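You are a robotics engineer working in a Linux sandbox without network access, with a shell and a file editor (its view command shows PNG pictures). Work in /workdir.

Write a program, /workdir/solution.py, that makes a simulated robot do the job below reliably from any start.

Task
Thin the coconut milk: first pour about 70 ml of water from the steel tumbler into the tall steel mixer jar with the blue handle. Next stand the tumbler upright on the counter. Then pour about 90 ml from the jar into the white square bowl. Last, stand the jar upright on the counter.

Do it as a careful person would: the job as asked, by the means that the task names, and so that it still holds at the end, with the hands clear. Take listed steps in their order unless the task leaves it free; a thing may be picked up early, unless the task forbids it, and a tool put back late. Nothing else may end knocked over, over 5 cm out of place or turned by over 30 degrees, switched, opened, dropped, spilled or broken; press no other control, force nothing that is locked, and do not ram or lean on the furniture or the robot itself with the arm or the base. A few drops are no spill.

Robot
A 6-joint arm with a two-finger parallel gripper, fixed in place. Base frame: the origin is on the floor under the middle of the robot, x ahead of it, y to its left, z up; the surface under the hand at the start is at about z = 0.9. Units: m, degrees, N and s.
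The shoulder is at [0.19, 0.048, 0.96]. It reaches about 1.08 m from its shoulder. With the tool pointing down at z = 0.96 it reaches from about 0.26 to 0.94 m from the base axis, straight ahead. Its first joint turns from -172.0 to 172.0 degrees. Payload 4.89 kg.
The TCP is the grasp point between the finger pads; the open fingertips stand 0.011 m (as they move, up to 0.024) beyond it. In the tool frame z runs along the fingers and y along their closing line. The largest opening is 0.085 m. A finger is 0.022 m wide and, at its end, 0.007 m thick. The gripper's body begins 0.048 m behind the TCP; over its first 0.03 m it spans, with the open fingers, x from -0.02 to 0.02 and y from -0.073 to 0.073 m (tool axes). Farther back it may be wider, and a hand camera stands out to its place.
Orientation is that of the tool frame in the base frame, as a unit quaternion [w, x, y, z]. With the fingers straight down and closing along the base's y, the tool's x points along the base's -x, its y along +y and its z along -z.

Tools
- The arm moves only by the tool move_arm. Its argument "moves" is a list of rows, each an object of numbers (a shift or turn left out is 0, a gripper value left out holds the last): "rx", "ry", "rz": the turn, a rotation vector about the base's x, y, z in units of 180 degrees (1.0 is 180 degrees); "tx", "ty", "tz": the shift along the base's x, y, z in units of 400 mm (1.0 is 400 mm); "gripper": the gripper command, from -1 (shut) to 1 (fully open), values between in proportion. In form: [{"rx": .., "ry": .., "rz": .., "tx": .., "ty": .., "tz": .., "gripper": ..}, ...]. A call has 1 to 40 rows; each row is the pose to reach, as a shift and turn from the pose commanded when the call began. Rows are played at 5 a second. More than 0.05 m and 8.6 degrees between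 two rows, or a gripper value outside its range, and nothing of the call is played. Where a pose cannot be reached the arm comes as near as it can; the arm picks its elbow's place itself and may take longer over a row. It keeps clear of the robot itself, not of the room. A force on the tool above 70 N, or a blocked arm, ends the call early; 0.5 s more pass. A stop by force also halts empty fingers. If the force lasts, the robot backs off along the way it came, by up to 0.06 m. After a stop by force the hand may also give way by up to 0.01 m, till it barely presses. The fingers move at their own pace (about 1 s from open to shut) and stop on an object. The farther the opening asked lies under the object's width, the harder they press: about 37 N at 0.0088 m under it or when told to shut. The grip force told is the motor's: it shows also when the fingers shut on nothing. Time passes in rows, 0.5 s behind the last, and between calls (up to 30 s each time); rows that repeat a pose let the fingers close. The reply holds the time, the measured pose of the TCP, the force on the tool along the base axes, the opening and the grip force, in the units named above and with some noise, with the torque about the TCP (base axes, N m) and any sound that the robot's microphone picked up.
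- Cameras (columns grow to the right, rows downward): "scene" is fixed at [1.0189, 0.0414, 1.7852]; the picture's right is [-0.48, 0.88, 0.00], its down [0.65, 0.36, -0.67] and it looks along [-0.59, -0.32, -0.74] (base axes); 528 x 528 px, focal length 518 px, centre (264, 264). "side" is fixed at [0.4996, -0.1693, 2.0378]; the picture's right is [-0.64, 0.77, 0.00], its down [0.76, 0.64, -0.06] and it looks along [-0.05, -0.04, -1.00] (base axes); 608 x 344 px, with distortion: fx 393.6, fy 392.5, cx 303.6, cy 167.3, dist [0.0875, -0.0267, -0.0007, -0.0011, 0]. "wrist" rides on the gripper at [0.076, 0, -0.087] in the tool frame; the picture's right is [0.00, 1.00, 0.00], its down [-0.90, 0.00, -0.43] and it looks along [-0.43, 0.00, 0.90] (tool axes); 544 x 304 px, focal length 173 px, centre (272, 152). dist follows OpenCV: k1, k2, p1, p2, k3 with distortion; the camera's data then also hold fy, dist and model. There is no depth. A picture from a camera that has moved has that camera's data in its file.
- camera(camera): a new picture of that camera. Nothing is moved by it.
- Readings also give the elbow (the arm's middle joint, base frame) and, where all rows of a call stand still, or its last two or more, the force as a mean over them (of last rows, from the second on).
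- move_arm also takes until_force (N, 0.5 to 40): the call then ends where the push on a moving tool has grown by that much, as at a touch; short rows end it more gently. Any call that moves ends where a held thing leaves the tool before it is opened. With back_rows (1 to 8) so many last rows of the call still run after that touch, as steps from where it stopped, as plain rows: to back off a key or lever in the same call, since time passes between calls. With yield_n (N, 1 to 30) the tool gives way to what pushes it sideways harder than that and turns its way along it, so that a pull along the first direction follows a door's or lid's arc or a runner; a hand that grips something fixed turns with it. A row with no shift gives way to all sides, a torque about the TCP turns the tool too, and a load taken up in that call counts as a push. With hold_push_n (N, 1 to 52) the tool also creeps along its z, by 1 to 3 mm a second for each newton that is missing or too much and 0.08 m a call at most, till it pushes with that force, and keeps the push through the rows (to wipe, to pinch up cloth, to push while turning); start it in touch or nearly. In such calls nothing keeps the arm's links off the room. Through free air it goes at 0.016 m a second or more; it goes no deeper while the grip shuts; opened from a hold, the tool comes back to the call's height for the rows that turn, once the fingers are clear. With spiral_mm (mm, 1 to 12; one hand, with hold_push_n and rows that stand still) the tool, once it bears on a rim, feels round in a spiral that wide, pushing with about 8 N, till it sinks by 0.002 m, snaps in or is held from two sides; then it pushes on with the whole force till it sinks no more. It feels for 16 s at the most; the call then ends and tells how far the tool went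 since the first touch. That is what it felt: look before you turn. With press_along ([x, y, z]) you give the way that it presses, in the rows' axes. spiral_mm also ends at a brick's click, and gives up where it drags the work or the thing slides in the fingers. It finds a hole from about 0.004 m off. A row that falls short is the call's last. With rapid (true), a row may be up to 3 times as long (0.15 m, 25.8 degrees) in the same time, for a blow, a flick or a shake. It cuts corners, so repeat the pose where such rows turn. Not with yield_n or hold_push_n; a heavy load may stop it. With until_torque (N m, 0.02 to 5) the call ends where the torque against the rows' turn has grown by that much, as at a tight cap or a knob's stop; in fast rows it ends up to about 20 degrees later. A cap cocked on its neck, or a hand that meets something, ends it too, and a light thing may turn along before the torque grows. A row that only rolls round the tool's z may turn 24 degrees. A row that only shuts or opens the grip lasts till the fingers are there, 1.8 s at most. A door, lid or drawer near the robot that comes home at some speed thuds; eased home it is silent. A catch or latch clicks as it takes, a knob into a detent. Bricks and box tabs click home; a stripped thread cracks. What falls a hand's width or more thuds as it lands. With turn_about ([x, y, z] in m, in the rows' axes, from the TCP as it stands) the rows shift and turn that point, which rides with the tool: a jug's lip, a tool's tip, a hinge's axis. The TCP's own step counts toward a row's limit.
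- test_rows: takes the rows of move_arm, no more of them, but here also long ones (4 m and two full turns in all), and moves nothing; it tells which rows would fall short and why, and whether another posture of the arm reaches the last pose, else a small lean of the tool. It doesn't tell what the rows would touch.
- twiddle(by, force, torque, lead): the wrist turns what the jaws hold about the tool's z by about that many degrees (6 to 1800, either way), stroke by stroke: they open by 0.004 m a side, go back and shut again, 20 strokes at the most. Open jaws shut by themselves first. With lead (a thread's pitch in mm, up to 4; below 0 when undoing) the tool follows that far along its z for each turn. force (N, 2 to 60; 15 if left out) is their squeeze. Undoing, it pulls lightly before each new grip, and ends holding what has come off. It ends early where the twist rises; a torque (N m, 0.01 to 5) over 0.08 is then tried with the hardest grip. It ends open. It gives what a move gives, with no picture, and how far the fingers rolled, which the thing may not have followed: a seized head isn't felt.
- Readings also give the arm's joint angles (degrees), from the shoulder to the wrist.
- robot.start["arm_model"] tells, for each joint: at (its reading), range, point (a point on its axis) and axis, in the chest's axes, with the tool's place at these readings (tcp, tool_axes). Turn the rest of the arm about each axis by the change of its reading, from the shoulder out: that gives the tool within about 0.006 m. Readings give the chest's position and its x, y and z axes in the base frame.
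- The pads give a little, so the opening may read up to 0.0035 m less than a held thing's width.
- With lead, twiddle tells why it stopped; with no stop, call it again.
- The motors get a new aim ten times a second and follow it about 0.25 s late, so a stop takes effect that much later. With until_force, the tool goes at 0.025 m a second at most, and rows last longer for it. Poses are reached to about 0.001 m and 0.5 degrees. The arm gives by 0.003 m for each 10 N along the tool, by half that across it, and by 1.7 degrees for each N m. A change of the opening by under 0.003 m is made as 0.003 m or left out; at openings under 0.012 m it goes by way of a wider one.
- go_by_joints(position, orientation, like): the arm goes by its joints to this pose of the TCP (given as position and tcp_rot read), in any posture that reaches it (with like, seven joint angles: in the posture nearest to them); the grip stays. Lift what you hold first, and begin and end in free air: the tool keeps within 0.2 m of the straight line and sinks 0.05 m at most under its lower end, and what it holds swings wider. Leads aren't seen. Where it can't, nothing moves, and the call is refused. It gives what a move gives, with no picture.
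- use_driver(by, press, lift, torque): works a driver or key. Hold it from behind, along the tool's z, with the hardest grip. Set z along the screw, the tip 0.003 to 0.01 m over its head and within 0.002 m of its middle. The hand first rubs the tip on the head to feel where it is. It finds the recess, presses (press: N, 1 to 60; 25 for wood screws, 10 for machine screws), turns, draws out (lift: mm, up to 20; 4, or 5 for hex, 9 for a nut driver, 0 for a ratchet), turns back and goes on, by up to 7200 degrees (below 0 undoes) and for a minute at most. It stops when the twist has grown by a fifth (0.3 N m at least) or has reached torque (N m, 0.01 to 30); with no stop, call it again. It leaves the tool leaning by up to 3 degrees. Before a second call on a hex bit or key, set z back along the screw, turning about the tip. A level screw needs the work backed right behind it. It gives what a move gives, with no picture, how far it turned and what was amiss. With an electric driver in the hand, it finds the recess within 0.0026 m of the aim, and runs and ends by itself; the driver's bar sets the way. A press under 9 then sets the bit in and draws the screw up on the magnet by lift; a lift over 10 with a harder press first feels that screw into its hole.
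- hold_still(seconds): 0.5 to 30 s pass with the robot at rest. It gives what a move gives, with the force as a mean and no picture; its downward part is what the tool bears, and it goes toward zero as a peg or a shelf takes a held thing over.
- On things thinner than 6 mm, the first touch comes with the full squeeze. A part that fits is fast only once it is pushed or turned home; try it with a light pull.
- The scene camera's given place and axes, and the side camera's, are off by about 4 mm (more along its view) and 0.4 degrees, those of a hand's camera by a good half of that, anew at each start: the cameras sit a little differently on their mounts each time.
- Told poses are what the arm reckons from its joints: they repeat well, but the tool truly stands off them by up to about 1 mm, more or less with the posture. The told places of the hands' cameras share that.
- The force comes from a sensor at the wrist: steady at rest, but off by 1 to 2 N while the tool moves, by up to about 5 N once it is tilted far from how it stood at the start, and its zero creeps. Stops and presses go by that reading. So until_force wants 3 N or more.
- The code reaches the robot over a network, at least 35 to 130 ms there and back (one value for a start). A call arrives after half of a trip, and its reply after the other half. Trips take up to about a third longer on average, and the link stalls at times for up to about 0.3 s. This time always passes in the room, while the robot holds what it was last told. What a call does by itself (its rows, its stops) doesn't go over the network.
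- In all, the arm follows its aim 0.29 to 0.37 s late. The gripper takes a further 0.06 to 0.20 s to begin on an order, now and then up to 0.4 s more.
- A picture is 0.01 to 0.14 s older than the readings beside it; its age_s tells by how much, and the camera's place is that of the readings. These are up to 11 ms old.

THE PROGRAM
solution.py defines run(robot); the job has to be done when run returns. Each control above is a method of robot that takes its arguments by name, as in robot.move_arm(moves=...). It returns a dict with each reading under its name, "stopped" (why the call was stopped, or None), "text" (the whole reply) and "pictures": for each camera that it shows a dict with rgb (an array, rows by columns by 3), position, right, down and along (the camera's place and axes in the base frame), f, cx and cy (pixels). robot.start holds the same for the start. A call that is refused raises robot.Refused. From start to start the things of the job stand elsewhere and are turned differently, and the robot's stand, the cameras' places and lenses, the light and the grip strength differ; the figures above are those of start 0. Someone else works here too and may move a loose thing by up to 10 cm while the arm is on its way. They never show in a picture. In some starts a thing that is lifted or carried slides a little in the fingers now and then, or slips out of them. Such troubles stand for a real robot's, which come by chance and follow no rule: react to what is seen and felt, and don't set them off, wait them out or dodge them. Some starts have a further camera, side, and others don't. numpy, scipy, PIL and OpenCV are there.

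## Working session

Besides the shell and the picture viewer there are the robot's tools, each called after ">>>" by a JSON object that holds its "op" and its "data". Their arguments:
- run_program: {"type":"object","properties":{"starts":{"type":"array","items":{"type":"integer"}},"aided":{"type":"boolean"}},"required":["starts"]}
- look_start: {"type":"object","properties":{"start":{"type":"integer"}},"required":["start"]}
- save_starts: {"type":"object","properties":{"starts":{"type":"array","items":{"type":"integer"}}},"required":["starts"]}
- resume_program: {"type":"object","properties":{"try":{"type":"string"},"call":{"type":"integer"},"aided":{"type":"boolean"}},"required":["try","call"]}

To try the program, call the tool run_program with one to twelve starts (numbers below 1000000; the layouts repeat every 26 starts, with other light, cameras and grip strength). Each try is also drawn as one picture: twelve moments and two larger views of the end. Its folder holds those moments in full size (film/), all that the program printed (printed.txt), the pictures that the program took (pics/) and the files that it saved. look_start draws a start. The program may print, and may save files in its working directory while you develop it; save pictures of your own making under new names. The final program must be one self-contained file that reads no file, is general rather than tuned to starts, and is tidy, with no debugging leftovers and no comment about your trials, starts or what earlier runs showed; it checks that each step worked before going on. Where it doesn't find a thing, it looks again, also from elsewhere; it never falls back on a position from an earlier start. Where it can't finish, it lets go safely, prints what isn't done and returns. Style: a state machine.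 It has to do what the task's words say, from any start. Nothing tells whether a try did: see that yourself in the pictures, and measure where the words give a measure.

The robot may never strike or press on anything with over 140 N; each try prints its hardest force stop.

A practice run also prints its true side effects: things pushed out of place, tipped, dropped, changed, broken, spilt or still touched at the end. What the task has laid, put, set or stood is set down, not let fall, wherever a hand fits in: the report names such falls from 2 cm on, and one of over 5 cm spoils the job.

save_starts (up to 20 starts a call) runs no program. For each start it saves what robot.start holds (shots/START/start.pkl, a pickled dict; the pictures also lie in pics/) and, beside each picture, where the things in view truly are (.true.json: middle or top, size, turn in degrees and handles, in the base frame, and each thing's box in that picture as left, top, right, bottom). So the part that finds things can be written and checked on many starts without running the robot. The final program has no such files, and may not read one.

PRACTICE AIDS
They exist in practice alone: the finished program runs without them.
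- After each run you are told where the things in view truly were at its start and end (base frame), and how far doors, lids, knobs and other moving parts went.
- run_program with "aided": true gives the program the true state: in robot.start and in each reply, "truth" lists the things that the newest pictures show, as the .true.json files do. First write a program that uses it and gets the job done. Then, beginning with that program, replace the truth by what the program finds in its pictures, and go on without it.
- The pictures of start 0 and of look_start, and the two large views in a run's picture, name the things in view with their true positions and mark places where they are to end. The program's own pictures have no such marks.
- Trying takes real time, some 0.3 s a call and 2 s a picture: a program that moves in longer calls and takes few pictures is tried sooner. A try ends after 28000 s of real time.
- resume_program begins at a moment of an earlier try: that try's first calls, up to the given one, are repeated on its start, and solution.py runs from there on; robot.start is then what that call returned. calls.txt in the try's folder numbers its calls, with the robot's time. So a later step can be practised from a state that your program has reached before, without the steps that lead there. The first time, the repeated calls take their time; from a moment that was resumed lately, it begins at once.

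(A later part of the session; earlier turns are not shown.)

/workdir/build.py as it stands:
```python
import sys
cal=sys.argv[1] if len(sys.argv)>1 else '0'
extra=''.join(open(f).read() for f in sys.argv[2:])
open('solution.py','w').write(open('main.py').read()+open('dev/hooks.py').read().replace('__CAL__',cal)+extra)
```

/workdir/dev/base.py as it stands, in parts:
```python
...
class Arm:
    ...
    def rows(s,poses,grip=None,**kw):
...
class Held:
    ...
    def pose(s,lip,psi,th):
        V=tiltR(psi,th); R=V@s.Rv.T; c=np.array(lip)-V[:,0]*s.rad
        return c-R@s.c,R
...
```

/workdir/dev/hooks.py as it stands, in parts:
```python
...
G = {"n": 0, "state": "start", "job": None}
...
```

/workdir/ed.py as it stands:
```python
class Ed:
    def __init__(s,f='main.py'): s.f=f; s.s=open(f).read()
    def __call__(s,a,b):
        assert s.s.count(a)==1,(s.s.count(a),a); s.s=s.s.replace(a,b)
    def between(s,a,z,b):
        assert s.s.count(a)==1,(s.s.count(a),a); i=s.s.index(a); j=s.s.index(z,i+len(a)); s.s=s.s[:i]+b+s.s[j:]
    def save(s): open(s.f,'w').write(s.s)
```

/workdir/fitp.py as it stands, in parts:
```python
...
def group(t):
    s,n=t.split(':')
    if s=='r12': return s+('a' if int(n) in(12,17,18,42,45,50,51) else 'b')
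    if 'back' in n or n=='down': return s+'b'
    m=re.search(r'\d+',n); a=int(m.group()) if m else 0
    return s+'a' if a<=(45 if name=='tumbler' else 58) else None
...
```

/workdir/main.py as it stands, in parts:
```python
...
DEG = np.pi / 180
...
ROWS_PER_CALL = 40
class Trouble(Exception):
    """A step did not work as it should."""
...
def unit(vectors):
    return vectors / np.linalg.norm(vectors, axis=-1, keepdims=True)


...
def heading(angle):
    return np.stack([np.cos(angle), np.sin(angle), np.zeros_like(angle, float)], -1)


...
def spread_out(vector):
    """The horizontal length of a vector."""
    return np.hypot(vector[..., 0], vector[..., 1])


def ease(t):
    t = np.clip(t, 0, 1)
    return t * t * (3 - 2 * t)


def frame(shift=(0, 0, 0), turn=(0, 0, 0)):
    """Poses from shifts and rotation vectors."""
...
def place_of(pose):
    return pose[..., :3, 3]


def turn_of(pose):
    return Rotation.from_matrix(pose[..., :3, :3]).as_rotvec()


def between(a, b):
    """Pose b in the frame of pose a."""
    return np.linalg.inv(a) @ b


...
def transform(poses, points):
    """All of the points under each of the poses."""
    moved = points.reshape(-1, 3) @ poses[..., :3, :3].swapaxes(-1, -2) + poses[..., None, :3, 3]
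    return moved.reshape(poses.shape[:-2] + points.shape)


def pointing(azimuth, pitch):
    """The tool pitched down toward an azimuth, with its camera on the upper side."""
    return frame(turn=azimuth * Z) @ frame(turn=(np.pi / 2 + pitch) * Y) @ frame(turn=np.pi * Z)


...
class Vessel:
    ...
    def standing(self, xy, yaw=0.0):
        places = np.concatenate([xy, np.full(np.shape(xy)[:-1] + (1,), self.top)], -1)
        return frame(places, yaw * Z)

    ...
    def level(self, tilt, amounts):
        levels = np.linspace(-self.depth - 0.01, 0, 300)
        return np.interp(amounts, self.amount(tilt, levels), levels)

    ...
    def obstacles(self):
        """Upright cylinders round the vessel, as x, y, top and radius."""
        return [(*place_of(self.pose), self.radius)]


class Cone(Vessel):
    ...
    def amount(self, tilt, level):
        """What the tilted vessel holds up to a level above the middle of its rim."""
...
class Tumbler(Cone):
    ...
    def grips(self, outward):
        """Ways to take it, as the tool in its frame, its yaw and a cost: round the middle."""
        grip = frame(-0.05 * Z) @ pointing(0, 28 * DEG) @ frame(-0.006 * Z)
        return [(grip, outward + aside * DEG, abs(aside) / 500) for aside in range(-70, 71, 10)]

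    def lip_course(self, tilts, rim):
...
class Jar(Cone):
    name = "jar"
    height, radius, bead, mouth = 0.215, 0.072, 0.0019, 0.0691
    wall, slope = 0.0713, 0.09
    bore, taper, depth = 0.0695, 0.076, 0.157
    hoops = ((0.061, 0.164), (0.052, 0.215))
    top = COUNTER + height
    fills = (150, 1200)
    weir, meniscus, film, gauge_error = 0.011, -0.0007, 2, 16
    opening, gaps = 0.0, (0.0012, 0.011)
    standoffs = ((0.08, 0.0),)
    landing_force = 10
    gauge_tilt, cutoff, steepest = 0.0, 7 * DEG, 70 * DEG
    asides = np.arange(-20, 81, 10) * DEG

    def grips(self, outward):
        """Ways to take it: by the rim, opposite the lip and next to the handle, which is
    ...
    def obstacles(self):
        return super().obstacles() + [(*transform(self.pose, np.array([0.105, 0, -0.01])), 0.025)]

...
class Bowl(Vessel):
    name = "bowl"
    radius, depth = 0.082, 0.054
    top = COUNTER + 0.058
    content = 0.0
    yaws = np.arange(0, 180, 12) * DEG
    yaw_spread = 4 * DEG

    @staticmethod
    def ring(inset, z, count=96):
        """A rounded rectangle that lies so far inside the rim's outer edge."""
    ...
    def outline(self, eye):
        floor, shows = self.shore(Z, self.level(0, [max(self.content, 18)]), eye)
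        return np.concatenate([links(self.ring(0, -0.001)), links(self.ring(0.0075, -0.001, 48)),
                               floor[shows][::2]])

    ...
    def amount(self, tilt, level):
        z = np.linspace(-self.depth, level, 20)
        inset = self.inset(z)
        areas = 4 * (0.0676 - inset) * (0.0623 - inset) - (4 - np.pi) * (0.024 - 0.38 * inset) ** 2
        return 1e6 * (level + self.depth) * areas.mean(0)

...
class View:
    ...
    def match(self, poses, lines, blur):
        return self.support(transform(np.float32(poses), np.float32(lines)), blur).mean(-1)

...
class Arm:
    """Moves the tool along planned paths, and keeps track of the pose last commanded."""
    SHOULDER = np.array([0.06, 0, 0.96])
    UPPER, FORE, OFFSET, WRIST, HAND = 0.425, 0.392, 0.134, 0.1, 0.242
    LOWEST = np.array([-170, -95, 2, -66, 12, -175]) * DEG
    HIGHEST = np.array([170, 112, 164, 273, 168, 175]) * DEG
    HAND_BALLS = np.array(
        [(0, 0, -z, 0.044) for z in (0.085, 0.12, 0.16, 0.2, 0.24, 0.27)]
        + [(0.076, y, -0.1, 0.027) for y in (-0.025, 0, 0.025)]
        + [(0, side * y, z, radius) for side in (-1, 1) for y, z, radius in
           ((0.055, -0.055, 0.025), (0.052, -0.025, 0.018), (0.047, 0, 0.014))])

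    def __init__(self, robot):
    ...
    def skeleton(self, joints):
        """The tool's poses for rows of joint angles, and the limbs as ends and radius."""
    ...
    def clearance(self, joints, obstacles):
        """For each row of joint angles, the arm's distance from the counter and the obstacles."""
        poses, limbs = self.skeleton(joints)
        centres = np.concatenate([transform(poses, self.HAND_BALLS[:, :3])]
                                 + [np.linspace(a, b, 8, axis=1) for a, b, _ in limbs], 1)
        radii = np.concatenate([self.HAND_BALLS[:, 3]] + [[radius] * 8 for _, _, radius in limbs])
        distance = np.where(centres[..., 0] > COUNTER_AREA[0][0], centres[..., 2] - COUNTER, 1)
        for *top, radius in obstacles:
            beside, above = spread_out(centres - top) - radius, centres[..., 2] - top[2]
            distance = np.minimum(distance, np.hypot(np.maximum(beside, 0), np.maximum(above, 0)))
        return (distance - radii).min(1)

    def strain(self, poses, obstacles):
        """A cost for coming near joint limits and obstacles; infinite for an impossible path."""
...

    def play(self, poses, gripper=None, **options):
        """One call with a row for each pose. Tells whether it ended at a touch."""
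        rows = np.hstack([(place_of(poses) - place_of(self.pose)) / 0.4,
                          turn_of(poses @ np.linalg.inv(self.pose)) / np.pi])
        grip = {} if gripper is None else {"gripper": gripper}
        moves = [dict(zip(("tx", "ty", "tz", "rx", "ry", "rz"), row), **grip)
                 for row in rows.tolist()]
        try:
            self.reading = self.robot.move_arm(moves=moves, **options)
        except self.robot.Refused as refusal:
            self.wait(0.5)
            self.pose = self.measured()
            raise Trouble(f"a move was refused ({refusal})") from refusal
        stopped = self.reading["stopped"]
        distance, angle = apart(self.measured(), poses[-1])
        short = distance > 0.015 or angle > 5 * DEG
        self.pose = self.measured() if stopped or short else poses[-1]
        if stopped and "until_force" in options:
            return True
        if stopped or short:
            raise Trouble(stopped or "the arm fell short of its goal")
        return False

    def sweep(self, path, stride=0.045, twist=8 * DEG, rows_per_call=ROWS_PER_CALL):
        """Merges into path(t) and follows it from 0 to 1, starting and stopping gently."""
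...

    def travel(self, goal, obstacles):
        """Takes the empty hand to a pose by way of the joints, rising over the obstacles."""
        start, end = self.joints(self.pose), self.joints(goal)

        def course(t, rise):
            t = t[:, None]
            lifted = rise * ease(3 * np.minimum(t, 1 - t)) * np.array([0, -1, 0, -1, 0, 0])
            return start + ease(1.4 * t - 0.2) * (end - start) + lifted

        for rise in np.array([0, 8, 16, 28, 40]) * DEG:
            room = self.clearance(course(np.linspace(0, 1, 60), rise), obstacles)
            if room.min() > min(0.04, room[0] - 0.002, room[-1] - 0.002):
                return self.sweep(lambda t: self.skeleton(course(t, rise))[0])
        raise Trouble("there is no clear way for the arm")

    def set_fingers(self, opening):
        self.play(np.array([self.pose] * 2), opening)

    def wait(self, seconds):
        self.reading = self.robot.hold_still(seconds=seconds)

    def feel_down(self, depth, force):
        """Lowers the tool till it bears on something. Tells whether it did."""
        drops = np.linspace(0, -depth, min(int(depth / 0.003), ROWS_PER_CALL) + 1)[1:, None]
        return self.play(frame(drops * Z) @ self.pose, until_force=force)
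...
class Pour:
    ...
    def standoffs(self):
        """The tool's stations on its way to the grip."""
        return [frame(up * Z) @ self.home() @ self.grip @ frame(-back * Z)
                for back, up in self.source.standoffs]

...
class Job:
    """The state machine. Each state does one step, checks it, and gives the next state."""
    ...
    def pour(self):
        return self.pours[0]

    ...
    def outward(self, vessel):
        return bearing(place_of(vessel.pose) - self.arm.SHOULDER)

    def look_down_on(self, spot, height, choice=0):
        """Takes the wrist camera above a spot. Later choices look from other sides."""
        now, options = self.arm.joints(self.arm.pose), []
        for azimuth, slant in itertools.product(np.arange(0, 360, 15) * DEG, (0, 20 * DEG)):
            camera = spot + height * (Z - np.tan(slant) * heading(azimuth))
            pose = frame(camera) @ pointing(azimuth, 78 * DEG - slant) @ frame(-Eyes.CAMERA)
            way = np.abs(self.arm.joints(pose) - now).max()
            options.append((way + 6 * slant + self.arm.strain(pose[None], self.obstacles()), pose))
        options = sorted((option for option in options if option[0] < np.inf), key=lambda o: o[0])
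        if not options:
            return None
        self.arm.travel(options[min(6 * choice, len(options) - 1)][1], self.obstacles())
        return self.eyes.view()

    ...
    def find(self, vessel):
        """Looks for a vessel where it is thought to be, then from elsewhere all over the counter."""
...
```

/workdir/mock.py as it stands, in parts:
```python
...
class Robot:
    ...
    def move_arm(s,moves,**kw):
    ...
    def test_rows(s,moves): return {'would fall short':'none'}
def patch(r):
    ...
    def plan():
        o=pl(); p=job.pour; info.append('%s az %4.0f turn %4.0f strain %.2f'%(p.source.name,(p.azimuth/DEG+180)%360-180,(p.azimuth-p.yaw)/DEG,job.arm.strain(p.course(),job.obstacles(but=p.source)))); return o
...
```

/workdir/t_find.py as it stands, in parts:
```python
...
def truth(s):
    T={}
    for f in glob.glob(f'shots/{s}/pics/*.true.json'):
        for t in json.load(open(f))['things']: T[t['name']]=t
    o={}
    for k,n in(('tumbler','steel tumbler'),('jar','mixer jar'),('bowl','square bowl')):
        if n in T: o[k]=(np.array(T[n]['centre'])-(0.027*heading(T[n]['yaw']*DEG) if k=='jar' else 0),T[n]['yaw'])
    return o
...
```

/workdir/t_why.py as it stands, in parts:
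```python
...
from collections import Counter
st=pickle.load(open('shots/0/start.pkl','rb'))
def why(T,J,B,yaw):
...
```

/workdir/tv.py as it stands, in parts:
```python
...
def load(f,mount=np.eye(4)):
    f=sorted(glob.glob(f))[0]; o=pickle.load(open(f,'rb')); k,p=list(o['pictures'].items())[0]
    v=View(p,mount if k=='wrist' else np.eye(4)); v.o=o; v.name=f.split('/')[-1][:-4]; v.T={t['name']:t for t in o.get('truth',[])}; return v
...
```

View /workdir/view/a.png

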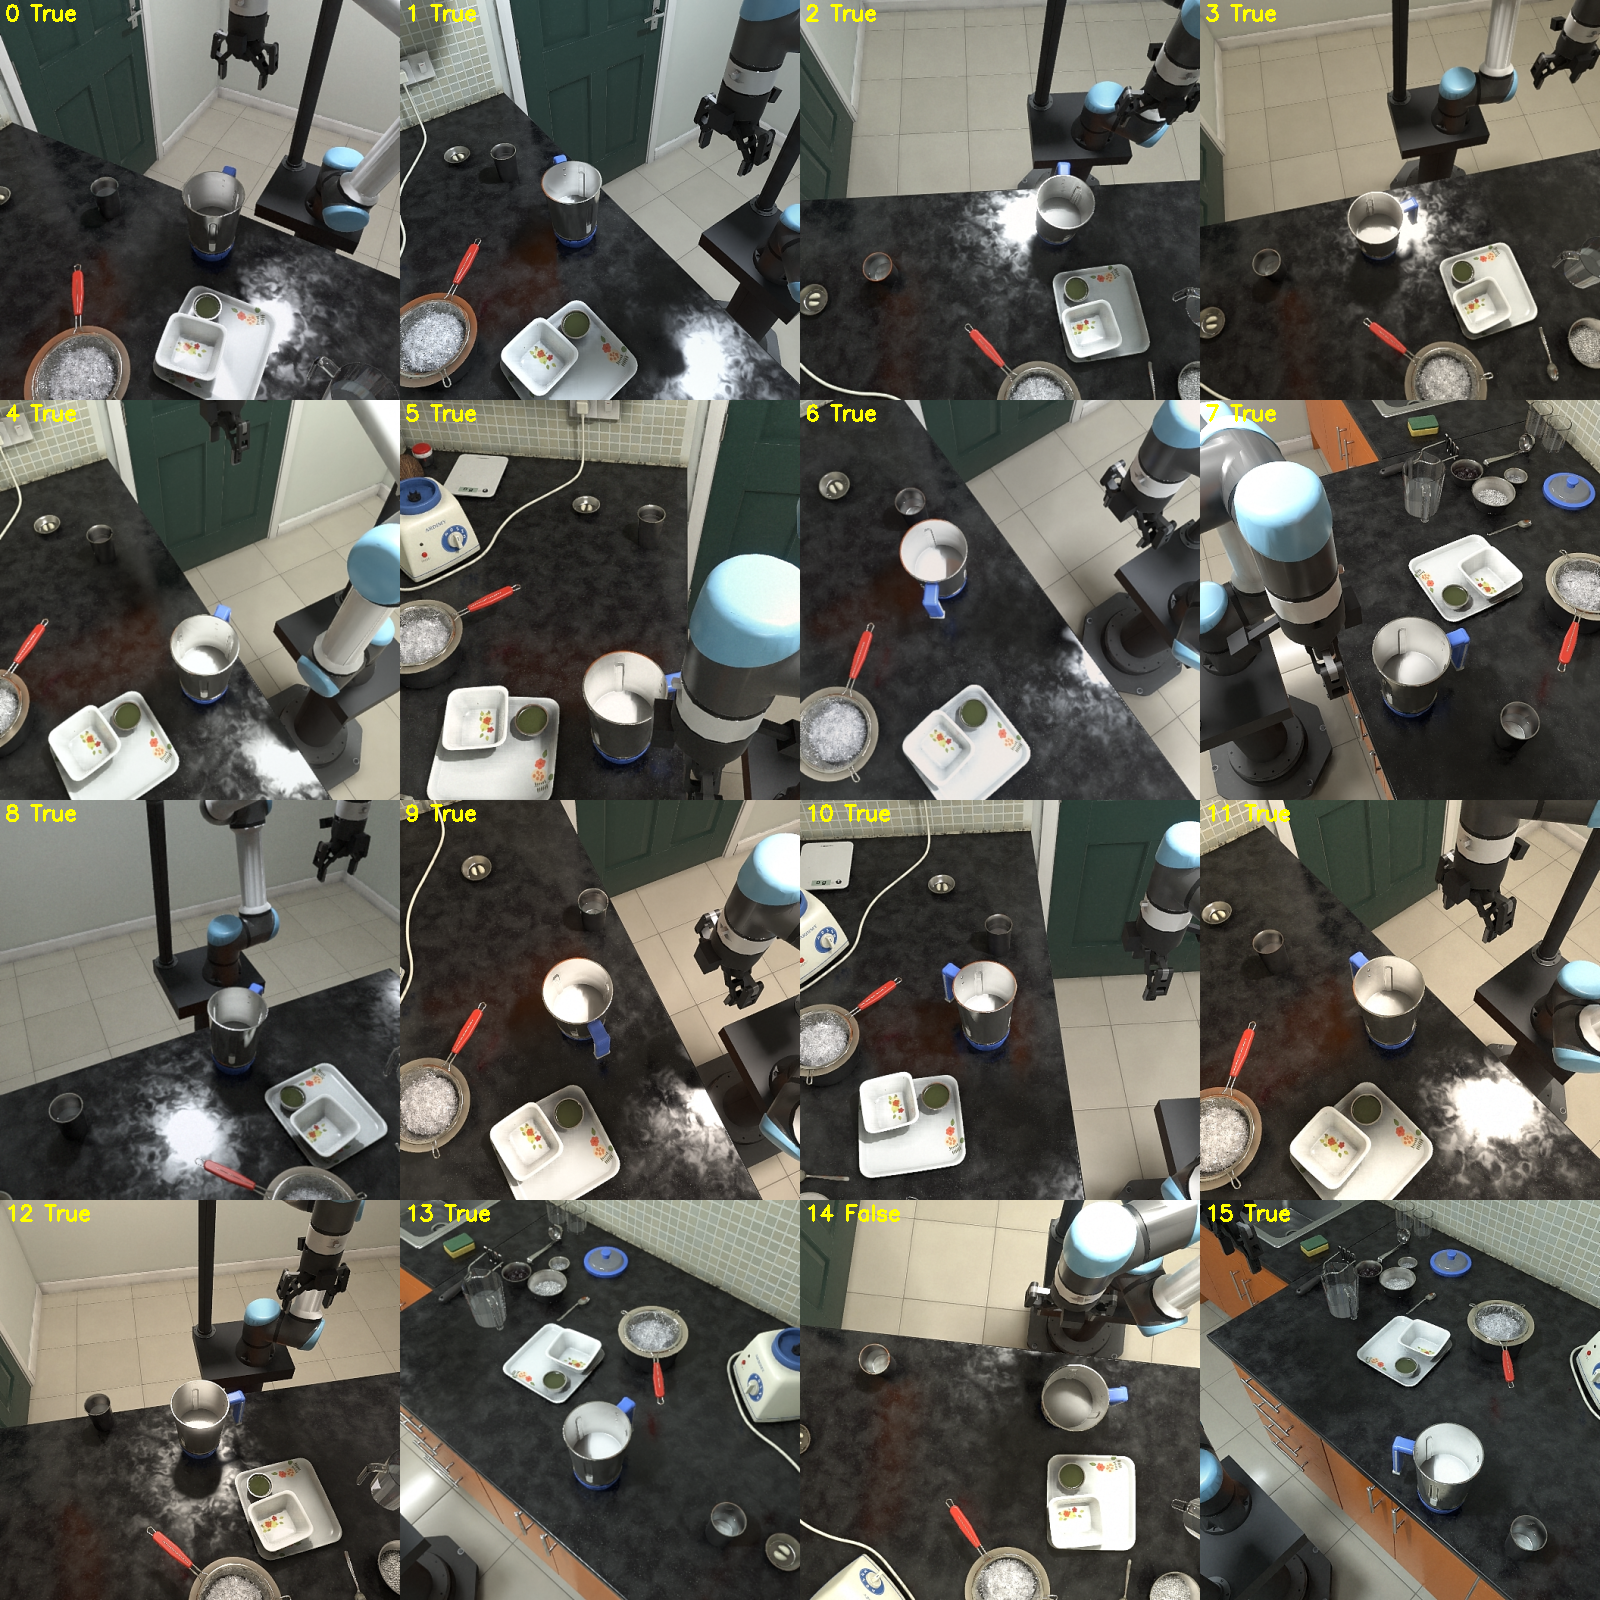

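```bash
cd /workdir && cat > /tmp/a.py <<'E'
import cv2,numpy as np,pickle
from main import *
obs={0:[(293,161),(331,0)],2:[(1041-800,102),(1046-800,0)],3:[(1404-1200,102),(1398-1200,0)],8:[(165,962-800),(155,0)],12:[(205,1332-1200),(207,0)],1:[(760-400,205)],11:[(1547-1200,962-800),(1588-1200,860-800)]}
A=[];b=[];A2=[];b2=[]
for s,pts in obs.items():
    p=pickle.load(open(f'shots/{s}/start.pkl','rb'))['pictures']['scene']
    h,w=np.array(p['rgb']).shape[:2]; k=max(h,w)/400
    for i,(u,v) in enumerate(pts):
        d=unit(np.array(p['along'])+(u*k-p['cx'])/p['f']*np.array(p['right'])+(v*k-p['cy'])/p['f']*np.array(p['down'])); o=np.array(p['position'])
        if i==0: P=np.eye(3)-np.outer(d,d); A.append(P); b.append(P@o)
        n=unit(np.array([-d[1],d[0]])); A2.append(n); b2.append(n@o[:2])
x=np.linalg.lstsq(np.vstack(A),np.concatenate(b),rcond=None)[0]; print(x,(np.vstack(A)@x-np.concatenate(b)).round(3))
x=np.linalg.lstsq(np.vstack(A2),b2,rcond=None)[0]; print(x,(np.vstack(A2)@x-b2).round(3))
class R: start=pickle.load(open('shots/12/start.pkl','rb'))
arm=Arm(R)
q=np.array([[-106,-11.6,126.1,134.5,30.7,112.7]])*DEG
poses,limbs=arm.skeleton(q); print(place_of(poses))
for a,b_,r in limbs:
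    pts=np.linspace(a,b_,20)[:,0]; print(a.round(3),b_.round(3),r,(spread_out(pts-np.r_[x,0]).min()-r).round(3))
c=transform(poses,arm.HAND_BALLS[:,:3])[0]; print((spread_out(c-np.r_[x,0])-arm.HAND_BALLS[:,3]).round(3))
E
PYTHONPATH=. python3 /tmp/a.py
```

```text
Traceback (most recent call last):
  File "/tmp/a.py", line 1, in <module>
    import cv2,numpy as np,pickle
ModuleNotFoundError: No module named 'cv2'
```

```bash
cd /workdir && echo $PYTHONPATH; cp /tmp/a.py ./_a.py; python3 _a.py
```

```text
[-0.08399142 -0.16981882  0.79187376] [ 0.011  0.009 -0.014  0.001  0.001 -0.    -0.01  -0.001  0.008 -0.001
  0.008  0.004  0.007 -0.002 -0.007 -0.004  0.002  0.003 -0.004 -0.018
  0.008]
[-0.09311623 -0.17459376] [-0.004 -0.004  0.005 -0.024  0.01  -0.012  0.     0.007  0.007  0.007
 -0.002  0.016 -0.006]
[[ 0.2765177  -0.48597941  1.13186142]]
[[ 0.193 -0.038  0.96 ]] [[0.216 0.044 1.376]] 0.06 0.257
[[0.064 0.088 1.376]] [[0.257 0.033 1.376]] 0.075 0.231
[[0.084 0.082 1.376]] [[-0.015 -0.261  1.214]] 0.05 0.049
[[-0.015 -0.261  1.214]] [[ 0.114 -0.298  1.214]] 0.048 0.068
[[ 0.119 -0.28   1.207]] [[ 0.099 -0.352  1.234]] 0.045 0.192
[0.367 0.337 0.304 0.27  0.238 0.213 0.401 0.406 0.413 0.401 0.435 0.461
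 0.428 0.459 0.482]
```

```bash
cd /workdir && cp main.py main_v22.py && cat > _a.py <<'E'
from ed import Ed
rep=Ed('main.py')
rep('''    LOWEST = np.array([-170,''','''    MAST = (-0.09, -0.17, 2.0, 0.05)
    LOWEST = np.array([-170,''')
rep('''        """For each row of joint angles, the arm's distance from the counter and the obstacles."""''',
    '''        """For each row of joint angles, the arm's distance from counter, mast and obstacles."""''')
rep('for *top, radius in obstacles:','for *top, radius in [self.MAST] + obstacles:')
rep.between('''    def play(self, poses, gripper=None, **options):''','''        except self.robot.Refused as refusal:''','''    def rows(self, poses, **grip):
        steps = np.hstack([(place_of(poses) - place_of(self.pose)) / 0.4,
                           turn_of(poses @ np.linalg.inv(self.pose)) / np.pi])
        return [dict(zip(("tx", "ty", "tz", "rx", "ry", "rz"), step), **grip)
                for step in steps.tolist()]

    def can_follow(self, poses):
        """Asks the robot whether it would reach all of the poses, one after the other."""
        try:
            return self.robot.test_rows(moves=self.rows(poses))["would fall short"] == "none"
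        except self.robot.Refused:
            return False

    def play(self, poses, gripper=None, **options):
        """One call with a row for each pose. Tells whether it ended at a touch."""
        moves = self.rows(poses) if gripper is None else self.rows(poses, gripper=gripper)
        try:
            self.reading = self.robot.move_arm(moves=moves, **options)
''')
rep.between('''    def travel(self, goal, obstacles):''','''    def set_fingers''','''    def travel(self, goal, obstacles):
        """Takes the empty hand to a pose by way of the joints, bulging up and out as far as
        the obstacles demand. Tells whether there was such a way."""
        start, end = self.joints(self.pose), self.joints(goal)

        def course(t, up, out):
            t = t[:, None]
            joints = start + ease(1.4 * t - 0.2) * (end - start)
            bulge = ease(3 * np.minimum(t, 1 - t)) * (up * Z + out * heading(joints[:, 0]))
            return frame(bulge) @ self.skeleton(joints)[0]

        bulges = itertools.product((0, 0.06, 0.12, 0.2, 0.3), (0, 0.08, 0.16, -0.08))
        for margin, bulge in itertools.product((0.04, 0.02), sorted(bulges, key=np.linalg.norm)):
            poses = course(np.linspace(0, 1, ROWS_PER_CALL), *bulge)
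            joints = self.joints(poses)
            room = self.clearance(joints, obstacles)
            clear = room.min() > min(margin, room[0] - 0.002, room[-1] - 0.002)
            free = np.all((self.LOWEST < joints) & (joints < self.HIGHEST))
            if clear and free and self.can_follow(poses):
                self.sweep(lambda t: course(t, *bulge))
                return True
        return False

''')
rep.save()
E
python3 _a.py; grep -n "travel(" main.py
```

```text
698:    def travel(self, goal, obstacles):
856:        self.arm.travel(options[min(6 * choice, len(options) - 1)][1], self.obstacles())
990:        self.arm.travel(pour.standoffs()[0], self.obstacles())
1130:        self.arm.travel(self.resting_pose, self.obstacles())
```

```bash
cd /workdir && cat > _a.py <<'E'
from ed import Ed
rep=Ed('main.py')
rep('''    def look_down_on(self, spot''','''    def go_to(self, pose):
        """Takes the empty hand to a pose, if need be by way of its resting pose."""
        for route in ([pose], [self.resting_pose, pose]):
            if all(self.arm.travel(goal, self.obstacles()) for goal in route):
                return
        raise Trouble("there is no clear way for the arm")

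    def look_down_on(self, spot''')
rep('self.arm.travel(options[min(6 * choice, len(options) - 1)][1], self.obstacles())','self.go_to(options[min(6 * choice, len(options) - 1)][1])')
rep('self.arm.travel(pour.standoffs()[0], self.obstacles())','self.go_to(pour.standoffs()[0])')
rep('self.arm.travel(self.resting_pose, self.obstacles())','self.go_to(self.resting_pose)')
rep('radius, depth = 0.082, 0.054','radius, depth = 0.082, 0.0557')
rep('max(self.content, 18)','max(self.content, 27)')
rep('0.011, -0.0007, 2, 16','0.011, -0.0006, 0, 16')
rep.save()
E
python3 _a.py; cat > _a.py <<'E'
import main_v22 as O, main as N, numpy as np
for a in (18,50,81,90):
    l=O.Bowl().level(0,[a]); print(a,l,N.Bowl().amount(0,l))
E
python3 _a.py; time python3 mock.py $(seq 0 15)
```

```text
18 [-0.05089769] [27.42950981]
50 [-0.04577978] [59.43111896]
81 [-0.04122352] [90.43302811]
90 [-0.03996403] [99.43390954]
0 t 144 calls 48 pics 39 cpu 0.6 ['tumbler az  -20 turn   12 strain 1.52', 'jar az   49 turn   89 strain 0.18'] []
1 t 143 calls 48 pics 39 cpu 0.6 ['tumbler az  -20 turn    5 strain 0.41', 'jar az   60 turn   32 strain 0.56'] []
2 t 150 calls 48 pics 39 cpu 0.6 ['tumbler az   24 turn   18 strain 1.07', 'jar az   49 turn  101 strain 0.18'] []
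3 t 140 calls 47 pics 39 cpu 0.5 ['tumbler az  -18 turn    6 strain 0.37', 'jar az   60 turn   90 strain 0.56'] []
4 t 147 calls 48 pics 39 cpu 0.5 ['tumbler az   47 turn   29 strain 0.87', 'jar az   64 turn   71 strain 0.56'] []
5 t 150 calls 48 pics 39 cpu 0.6 ['tumbler az  -53 turn   59 strain 2.48', 'jar az   43 turn   68 strain 0.07'] []
6 t 151 calls 48 pics 39 cpu 0.5 ['tumbler az   -8 turn   12 strain 0.46', 'jar az   74 turn  156 strain 1.53'] []
7 t 143 calls 48 pics 39 cpu 0.5 ['tumbler az   17 turn   -9 strain 0.91', 'jar az   49 turn  -86 strain 0.18'] []
8 t 145 calls 48 pics 39 cpu 0.5 ['tumbler az  -82 turn   41 strain 0.77', 'jar az   64 turn   74 strain 0.56'] []
9 t 144 calls 48 pics 39 cpu 0.6 ['tumbler az  -28 turn   24 strain 3.59', 'jar az   49 turn   90 strain 0.18'] []
10 t 146 calls 48 pics 39 cpu 0.5 ['tumbler az  -15 turn    8 strain 0.57', 'jar az   57 turn  -37 strain 1.04'] []
11 t 136 calls 48 pics 39 cpu 0.5 ['tumbler az   21 turn   -1 strain 0.79', 'jar az   43 turn   -3 strain 0.07'] []
12 t 145 calls 48 pics 39 cpu 0.6 ['tumbler az  -26 turn   27 strain 3.24', 'jar az   49 turn   85 strain 0.18'] []
13 t 150 calls 48 pics 39 cpu 0.5 ['tumbler az  -14 turn    1 strain 0.33', 'jar az   56 turn  -53 strain 0.92'] []
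14 t 148 calls 48 pics 37 cpu 0.6 ['tumbler az  -70 turn   52 strain 0.96', 'jar az   43 turn   77 strain 0.07'] []
15 t 156 calls 50 pics 39 cpu 0.6 ['tumbler az  -28 turn   -0 strain 2.01', 'jar az   64 turn  175 strain 0.63'] []
real	0m9.048s
user	0m9.068s
sys	0m0.160s
```

```bash
cd /workdir && cat > t_travel.py <<'E'
from mock import *
from t_find import truth
rng=np.random.default_rng(int(sys.argv[1])); N=int(sys.argv[2])
paths=[]; stats=dict(n=0,via=0,fail=0,noplan=0,plans=0)
for i in range(N):
    s=i%16; st=pickle.load(open(f'shots/{s}/start.pkl','rb')); T=truth(s)
    while True:
        world={v.name:v.standing(T[v.name][0][:2],T[v.name][1]*DEG) for v in (Tumbler(),Jar(),Bowl())}
        if i>=16:
            n=rng.choice(['tumbler','jar','bowl']); d=rng.uniform(0.04,0.1)*heading(rng.uniform(0,7)); world[n]=frame(d)@world[n]
        P={k:place_of(v) for k,v in world.items()}
        if P['tumbler'][0]>0.32 and P['jar'][0]>0.35 and spread_out(P['tumbler']-P['jar'])>0.14 and spread_out(P['bowl']-P['jar'])>0.2: break
    r=Robot(st,world); patch(r); r.job=j=M.Job(r)
    for v in j.vessels: v.pose=world[v.name]
    goals=[]
    pours=list(j.pours)
    for p in pours:
        j.pours=[p]; stats['plans']+=1
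        try:
            j.plan(); goals.append((p.source.name+' standoff',lambda p=p:j.go_to(p.standoffs()[0]))); paths.append(('course %d %s'%(i,p.source.name),p.course()))
        except Trouble as e: stats['noplan']+=1; print(i,e,{k:v[:2].round(2) for k,v in P.items()},T['jar'][1])
    for v in j.vessels:
        for c in (0,1): goals.append((f'look {v.name} {c}',lambda v=v,c=c:j.look_down_on(place_of(v.pose),0.2,c)))
    for az in (-25,-55,5,35): goals.append((f'spot {az}',lambda az=az:j.look_down_on(j.arm.SHOULDER+0.55*heading(az*DEG),0.45)))
    goals+=goals[:2]*3
    cf=j.arm.can_follow; got=[]
    j.arm.can_follow=lambda poses:(got.append(poses),True)[1]
    last='rest'
    for k in rng.integers(len(goals),size=30):
        name,fn=goals[k]; got.clear(); stats['n']+=1
        try: fn()
        except Trouble as e: stats['fail']+=1; print(i,last,'->',name,e); continue
        if len(got)>1: stats['via']+=1; print(i,last,'->',name,'via')
        for g in got: paths.append((f'{i} {last} -> {name}',g))
        last=name
print(stats); pickle.dump(paths,open('paths.pkl','wb'))
E
time python3 t_travel.py 0 160
```

```text
90 the arm cannot bring the jar to the bowl {'tumbler': array([ 0.56, -0.67]), 'jar': array([ 0.6 , -0.38]), 'bowl': array([ 0.89, -0.18])} -41.0
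122 the arm cannot bring the jar to the bowl {'tumbler': array([ 0.56, -0.67]), 'jar': array([ 0.6 , -0.38]), 'bowl': array([ 0.9, -0.2])} -41.0
127 spot 5 -> tumbler standoff via
133 the arm cannot bring the tumbler to the jar {'tumbler': array([ 0.42, -0.71]), 'jar': array([ 0.38, -0.1 ]), 'bowl': array([ 0.74, -0.08])} -160.0
149 the arm cannot bring the tumbler to the jar {'tumbler': array([ 0.42, -0.71]), 'jar': array([ 0.36, -0.09]), 'bowl': array([ 0.74, -0.08])} -160.0
151 the arm cannot bring the tumbler to the jar {'tumbler': array([ 0.58, -0.51]), 'jar': array([ 0.46, -0.42]), 'bowl': array([ 0.74, -0.13])} 0.0
{'n': 4800, 'via': 1, 'fail': 0, 'noplan': 5, 'plans': 320}
real	2m17.500s
user	2m17.475s
sys	0m0.172s
```

```bash
cd /workdir && cat t_why.py; cat > _a.py <<'E'
from mock import *
st=pickle.load(open('shots/0/start.pkl','rb'))
cases=[((0.42,-0.71),(0.38,-0.1),(0.74,-0.08),-160),((0.42,-0.71),(0.36,-0.09),(0.74,-0.08),-160),((0.58,-0.51),(0.46,-0.42),(0.74,-0.13),0),((0.33,-0.5),(0.46,-0.26),(0.74,-0.13),99),((0.3,-0.56),(0.46,-0.26),(0.74,-0.13),99)]
for T,J,B,yaw in cases:
  for pitch in (28,40,50):
    world=dict(tumbler=Tumbler().standing(np.array(T),0.),jar=Jar().standing(np.array(J),yaw*DEG),bowl=Bowl().standing(np.array(B),-79*DEG))
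    r=Robot(st,world); patch(r); r.job=j=M.Job(r)
    for v in j.vessels: v.pose=world[v.name]
    p=j.pour; obs=j.obstacles(but=p.source); res=[]
    grip=frame(-0.05 * Z) @ pointing(0, pitch * DEG) @ frame(-0.006 * Z)
    for ga in range(-120,121,10):
        for a in range(-180,180,10):
            yaw_=j.outward(p.source)+ga*DEG; swing=(j.outward(p.target)+a*DEG-yaw_)%(2*np.pi)
            for turn in (swing,swing-2*np.pi):
                p.grip,p.yaw,p.azimuth=grip,yaw_,yaw_+turn
                s=j.arm.strain(p.course(),obs)
                if s<np.inf: res.append((round(s,2),ga,a))
    print(T,J,pitch,len(res),sorted(res)[:5])
E
python3 _a.py
```

```text
from mock import *
from collections import Counter
st=pickle.load(open('shots/0/start.pkl','rb'))
def why(T,J,B,yaw):
    world=dict(tumbler=Tumbler().standing(np.array(T),0.),jar=Jar().standing(np.array(J),yaw*DEG),bowl=Bowl().standing(np.array(B),-79*DEG))
    r=Robot(st,world); patch(r); job=M.Job(r)
    for v in job.vessels: v.pose=world[v.name]
    pour=job.pour; arm=job.arm
    obstacles=job.obstacles(but=pour.source); res=[]
    side=np.sign(job.outward(pour.target)-job.outward(job.tumbler))
    for grip,yw,cost in pour.source.grips(job.outward(pour.source)):
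        for aside in side*pour.source.asides:
            swing=(job.outward(pour.target)+aside-yw+np.pi)%(2*np.pi)-np.pi
            pour.grip,pour.yaw,pour.azimuth=grip,yw,yw+swing
            q=arm.joints(pour.course())
            room=np.minimum(q-arm.LOWEST,arm.HIGHEST-q)/(30*DEG)
            room=np.c_[room,arm.clearance(q,obstacles)/0.04]
            k=np.unravel_index(room.argmin(),room.shape)
            res.append((round(room.min(),2),round((yw-job.outward(pour.source))/DEG),round(aside/DEG),tuple(map(int,k))))
    print(T,J,sorted(res)[::-1][:6])
why([0.66,-0.84],[0.42,-0.35],[0.741,-0.083],36)
why([0.64,-0.72],[0.39,-0.13],[0.841,-0.083],-147)
why([0.67,-0.55],[0.48,-0.46],[0.741,-0.133],-58)
why([0.64,-0.68],[0.4,-0.08],[0.741,-0.133],-138)
(0.42, -0.71) (0.38, -0.1) 28 0 []
(0.42, -0.71) (0.38, -0.1) 40 89 [(8.37, 10, -90), (8.37, 10, 170), (8.38, 10, -180), (8.38, 10, -100), (8.38, 10, -80)]
(0.42, -0.71) (0.38, -0.1) 50 224 [(3.94, 10, -180), (3.94, 10, -170), (3.94, 10, -160), (3.94, 10, -150), (3.94, 10, -140)]
(0.42, -0.71) (0.36, -0.09) 28 0 []
(0.42, -0.71) (0.36, -0.09) 40 0 []
(0.42, -0.71) (0.36, -0.09) 50 0 []
(0.58, -0.51) (0.46, -0.42) 28 0 []
(0.58, -0.51) (0.46, -0.42) 40 0 []
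(0.58, -0.51) (0.46, -0.42) 50 0 []
(0.33, -0.5) (0.46, -0.26) 28 142 [(0.0, -120, -130), (0.0, -120, -120), (0.0, -120, -110), (0.0, 120, 110), (0.0, 120, 120)]
(0.33, -0.5) (0.46, -0.26) 40 306 [(0.0, -120, -140), (0.0, -120, -130), (0.0, -120, -120), (0.0, -120, -110), (0.0, -120, -100)]
(0.33, -0.5) (0.46, -0.26) 50 510 [(0.0, -120, -160), (0.0, -120, -150), (0.0, -120, -140), (0.0, -120, -130), (0.0, -120, -120)]
(0.3, -0.56) (0.46, -0.26) 28 100 [(0.18, -110, -130), (0.18, -110, -120), (0.18, -110, -110), (0.25, -110, -100), (0.32, -110, -140)]
(0.3, -0.56) (0.46, -0.26) 40 285 [(0.0, -120, -140), (0.0, -120, -130), (0.0, -120, -120), (0.0, -120, -110), (0.0, -120, -100)]
(0.3, -0.56) (0.46, -0.26) 50 611 [(0.0, -120, -160), (0.0, -120, -150), (0.0, -120, -140), (0.0, -120, -130), (0.0, -120, -120)]
```

```bash
cd /workdir && cat > _a.py <<'E'
from ed import Ed
rep=Ed('main.py')
rep('''        return [(grip, outward + aside * DEG, abs(aside) / 500) for aside in range(-70, 71, 10)]
''','''        return [(grip, outward + aside * DEG, abs(aside) / 500 + 5 * (abs(aside) > 70))
                for aside in range(-110, 111, 10)]
''')
rep.save()
E
python3 _a.py; cat > /tmp/r.py <<'E'


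def run(robot):
    j = G["job"] = Job(robot)
    paths = pickle.load(open("/workdir/paths.pkl", "rb"))
    courses = [p for p in paths if p[0].startswith("course")]
    travels = [p for p in paths if not p[0].startswith("course")]
    rng = np.random.default_rng(0)
    travels = [travels[i] for i in rng.choice(len(travels), 250, replace=False)]
    arm = j.arm
    got = []
    arm.can_follow = lambda poses: (got.append(poses), True)[1]
    arm.sweep = lambda *a: None
    t0 = time.time()
    ok = 0
    for name, poses in courses + travels:
        got.clear()
        if not arm.travel(poses[0], []):
            print(name, "no prefix")
            continue
        pre = got[0][np.linspace(4, 39, 14).astype(int)]
        if len(poses) > 26:
            poses = poses[np.linspace(0, len(poses) - 1, 26).astype(int)]
        allp = np.concatenate([pre, poses])
        try:
            r = robot.test_rows(moves=arm.rows(allp))["would fall short"]
        except robot.Refused as e:
            r = "REFUSED %s" % e
        if r != "none":
            import re
            m = re.match(r"row (\d+)", r)
            print(name, r[:170], (arm.joints(allp[int(m.group(1)) - 1]) / DEG).round() if m else "")
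        else:
            ok += 1
        if time.time() - t0 > 1500:
            break
    print("ok", ok, time.time() - t0)
E
python3 build.py 0 /tmp/r.py
```

```text
(no output)
```

>>> {"op": "run_program", "data": {"starts": [12], "aided": true}}

```text
start 12: the program crashed; ended at 1 s after 2 calls; force stops 0; side effects: none; picture: runs/024_start12/film.png
truly, at the start (base frame, m): steel tumbler middle [0.348, -0.563, 0.953], turned 17.0 degrees; mixer jar middle [0.463, -0.264, 1.008], turned 99.0 degrees; black granite counter top [0.8, -0.35, 0.9], turned -90.0 degrees; square bowl middle [0.741, -0.133, 0.932], turned -79.0 degrees
truly, at the end (base frame, m): steel tumbler middle [0.348, -0.563, 0.953], turned 17.0 degrees; mixer jar middle [0.463, -0.264, 1.008], turned 99.0 degrees; black granite counter top [0.8, -0.35, 0.9], turned -90.0 degrees; square bowl middle [0.741, -0.133, 0.932], turned -79.0 degrees
course 0 tumbler row 10, 11, 12, 13, 14, 15, 16, 17, 18, 19, 20, 21, 22, 23, 24, 25, 26, 27, 28, 29, 30, 31, 32, 33, 34, 35 (row 10: joint 6 at its end (1 is at the shoulder); short by 0. [-80.   4. 121. 168.  50. 131.]
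Traceback (most recent call last):
  File "solution.py", line 1337, in run
    r = robot.test_rows(moves=arm.rows(allp))["would fall short"]
        ~~~~~~~~~~~~~~~~~~~~~~~~~~~~~~~~~~~~~^^^^^^^^^^^^^^^^^^^^
KeyError: 'would fall short'
```

```bash
cd /workdir && cat > _a.py <<'E'
from ed import Ed
rep=Ed('main.py')
rep('''        steps = np.hstack([(place_of(poses) - place_of(self.pose)) / 0.4,
                           turn_of(poses @ np.linalg.inv(self.pose)) / np.pi])
''','''        """Poses as the robot's rows, with turns that run on smoothly beyond half a turn."""
        turns = turn_of(poses @ np.linalg.inv(self.pose)) / np.pi
        for last, turn in zip(turns, turns[1:]):
            if np.linalg.norm(turn - last) > 1:
                turn -= 2 * unit(turn)
        steps = np.hstack([(place_of(poses) - place_of(self.pose)) / 0.4, turns])
''')
rep.save()
rep=Ed('/tmp/r.py')
rep('''            r = robot.test_rows(moves=arm.rows(allp))["would fall short"]
''','''            o = robot.test_rows(moves=arm.rows(allp))
            r = o.get("would fall short") or "NOKEY " + str({k: v for k, v in o.items() if k != "truth"})
''')
rep('r[:170]','r[:20] + " ... " + r[r.find("("):][:170] if m else r[:300]')
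rep.save()
E
python3 _a.py; python3 build.py 0 /tmp/r.py
```

```text
(no output)
```

>>> {"op": "run_program", "data": {"starts": [12], "aided": true}}

```text
start 12: the program ran to its end; ended at 50 s after 565 calls; force stops 0; side effects: none; picture: runs/025_start12/film.png
truly, at the start (base frame, m): steel tumbler middle [0.348, -0.563, 0.953], turned 17.0 degrees; mixer jar middle [0.463, -0.264, 1.008], turned 99.0 degrees; black granite counter top [0.8, -0.35, 0.9], turned -90.0 degrees; square bowl middle [0.741, -0.133, 0.932], turned -79.0 degrees
truly, at the end (base frame, m): steel tumbler middle [0.348, -0.563, 0.953], turned 17.0 degrees; mixer jar middle [0.463, -0.264, 1.008], turned 99.0 degrees; black granite counter top [0.8, -0.35, 0.9], turned -90.0 degrees; square bowl middle [0.741, -0.133, 0.932], turned -79.0 degrees
 'text': 'every row is in reach', 'every row is in reach': '', 'pictures': {}} 
147 look jar 1 -> tumbler standoff NOKEY {'stopped': None, 'text': 'every row is in reach', 'every row is in reach': '', 'pictures': {}} 
130 tumbler standoff -> spot -25 NOKEY {'stopped': None, 'text': 'every row is in reach', 'every row is in reach': '', 'pictures': {}} 
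153 rest -> look jar 1 NOKEY {'stopped': None, 'text': 'every row is in reach', 'every row is in reach': '', 'pictures': {}} 
104 look jar 0 -> spot -55 NOKEY {'stopped': None, 'text': 'every row is in reach', 'every row is in reach': '', 'pictures': {}} 
141 tumbler standoff -> spot -55 NOKEY {'stopped': None, 'text': 'every row is in reach', 'every row is in reach': '', 'pictures': {}} 
79 tumbler standoff -> look bowl 1 NOKEY {'stopped': None, 'text': 'every row is in reach', 'every row is in reach': '', 'pictures': {}} 
56 look bowl 0 -> jar standoff NOKEY {'stopped': None, 'text': 'every row is in reach', 'every row is in reach': '', 'pictures': {}} 
80 tumbler standoff -> jar standoff NOKEY {'stopped': None, 'text': 'every row is in reach', 'every row is in reach': '', 'pictures': {}} 
157 tumbler standoff -> jar standoff NOKEY {'stopped': None, 'text': 'every row is in reach', 'every row is in reach': '', 'pictures': {}} 
68 tumbler standoff -> look tumbler 1 row 12, 13, 14, 15,  ... (row 12: the arm would meet the robot's body; short by 0.007 m and 1.0 degrees; another posture of the arm reaches the last pose) [ -40.   34.   81.  146.  147. -125.]
129 jar standoff -> look bowl 0 NOKEY {'stopped': None, 'text': 'every row is in reach', 'every row is in reach': '', 'pictures': {}} 
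150 look bowl 0 -> look bowl 1 NOKEY {'stopped': None, 'text': 'every row is in reach', 'every row is in reach': '', 'pictures': {}} 
153 look jar 1 -> tumbler standoff NOKEY {'stopped': None, 'text': 'every row is in reach', 'every row is in reach': '', 'pictures': {}} 
116 look bowl 0 -> look jar 1 NOKEY {'stopped': None, 'text': 'every row is in reach', 'every row is in reach': '', 'pictures': {}} 
58 spot 5 -> tumbler standoff NOKEY {'stopped': None, 'text': 'every row is in reach', 'every row is in reach': '', 'pictures': {}} 
129 tumbler standoff -> spot -55 NOKEY {'stopped': None, 'text': 'every row is in reach', 'every row is in reach': '', 'pictures': {}} 
130 tumbler standoff -> look bowl 1 NOKEY {'stopped': None, 'text': 'every row is in reach', 'every row is in reach': '', 'pictures': {}} 
ok 0 215.52370738983154
```

```bash
cd /workdir && grep -c "every row" runs/025_start12/printed.txt; grep -v "every row" runs/025_start12/printed.txt | sed 's/; another posture of the arm reaches the last pose//; s/would meet//' | cut -c1-210; grep -rh "would fall short" runs/0[01]*/printed.txt | cut -c1-200 | sort | uniq -c | sort -rn | head -5
```

```text
544
course 8 tumbler row 11, 12, 13, 14,  ... (row 11: the arm  the robot's body; short by 0.007 m and 1.0 degrees) [ -40.   36.   70.  119.  149. -103.]
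course 14 tumbler row 12, 13, 14, 15,  ... (row 12: the arm  the robot's body; short by 0.012 m and 3.0 degrees) [ -49.   25.   95.  149.  148. -123.]
course 18 tumbler row 12, 13, 14, 15,  ... (row 12: the arm  the robot's body; short by 0.008 m and 2.0 degrees) [ -47.   33.   83.  146.  147. -125.]
course 24 tumbler row 11, 12, 13, 14,  ... (row 11: the arm  the robot's body; short by 0.007 m and 1.0 degrees) [ -40.   36.   70.  119.  149. -103.]
course 30 tumbler row 12, 13, 14, 15,  ... (row 12: the arm  the robot's body; short by 0.012 m and 3.0 degrees) [ -49.   25.   95.  149.  148. -123.]
course 46 tumbler row 12, 13, 14, 15,  ... (row 12: the arm  the robot's body; short by 0.011 m and 2.0 degrees) [ -46.   27.   92.  148.  147. -124.]
course 66 tumbler row 12, 13, 14, 15,  ... (row 12: the arm  the robot's body; short by 0.004 m and 1.0 degrees) [ -43.   41.   70.  142.  146. -127.]
course 68 tumbler row 12, 13, 14, 15,  ... (row 12: the arm  the robot's body; short by 0.007 m and 1.0 degrees) [ -40.   34.   81.  146.  147. -125.]
course 78 tumbler row 11, 12, 13, 14,  ... (row 11: the arm  the robot's body; short by 0.005 m and 1.0 degrees) [-43.  26.  86. 122. 149. -99.]
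course 94 tumbler row 11, 12, 13, 14,  ... (row 11: the arm  the robot's body; short by 0.005 m and 1.0 degrees) [ -40.   27.   83.  122.  149. -100.]
course 110 tumbler row 12, 13, 14, 15,  ... (row 12: the arm  the robot's body; short by 0.012 m and 3.0 degrees) [ -49.   25.   95.  149.  148. -123.]
course 136 tumbler row 11, 12, 13, 14,  ... (row 11: the arm  the robot's body; short by 0.007 m and 1.0 degrees) [ -40.   36.   70.  119.  149. -103.]
course 142 tumbler row 12, 13, 14, 15,  ... (row 12: the arm  the robot's body; short by 0.012 m and 3.0 degrees) [ -49.   25.   95.  149.  148. -123.]
course 158 tumbler row 11, 12, 13, 14,  ... (row 11: the arm  the robot's body; short by 0.004 m and 1.0 degrees) [ -47.   26.   85.  122.  149. -100.]
46 tumbler standoff -> spot 5 row 12, 13, 14, 15,  ... (row 12: the arm  the robot's body; short by 0.011 m and 2.0 degrees) [ -46.   27.   92.  148.  147. -124.]
66 tumbler standoff -> tumbler standoff row 12, 13, 14, 15,  ... (row 12: the arm  the robot's body; short by 0.004 m and 1.0 degrees; no clear posture reaches the last pose from here; it does with the tool tur
78 jar standoff -> tumbler standoff row 35, 36, 37, 38,  ... (row 35: the arm  the robot's body; short by 0.006 m and 2.0 degrees; no clear posture reaches the last pose from here; it does with the tool turned 
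142 tumbler standoff -> look bowl 0 row 12, 13, 14, 15,  ... (row 12: the arm  the robot's body; short by 0.012 m and 3.0 degrees) [ -49.   25.   95.  149.  148. -123.]
14 look bowl 0 -> tumbler standoff row 35, 36, 37, 38,  ... (row 35: the arm  the robot's body; short by 0.009 m and 1.0 degrees; no clear posture reaches the last pose from here; it does with the tool turned b
136 rest -> tumbler standoff row 35, 36, 37, 38,  ... (row 35: the arm  the robot's body; short by 0.024 m and 3.0 degrees; no clear posture reaches the last pose from here; it does with the tool turned by [-4.
68 tumbler standoff -> look tumbler 1 row 12, 13, 14, 15,  ... (row 12: the arm  the robot's body; short by 0.007 m and 1.0 degrees) [ -40.   34.   81.  146.  147. -125.]
ok 0 215.52370738983154
      1 {'stopped': None, 'text': 'would fall short: row 1 (row 1: joint 3 at its end (1 is at the shoulder); short by 0.398 m and 0.0 degrees; no clear posture reaches the last pose from here)', 'would fall 
```

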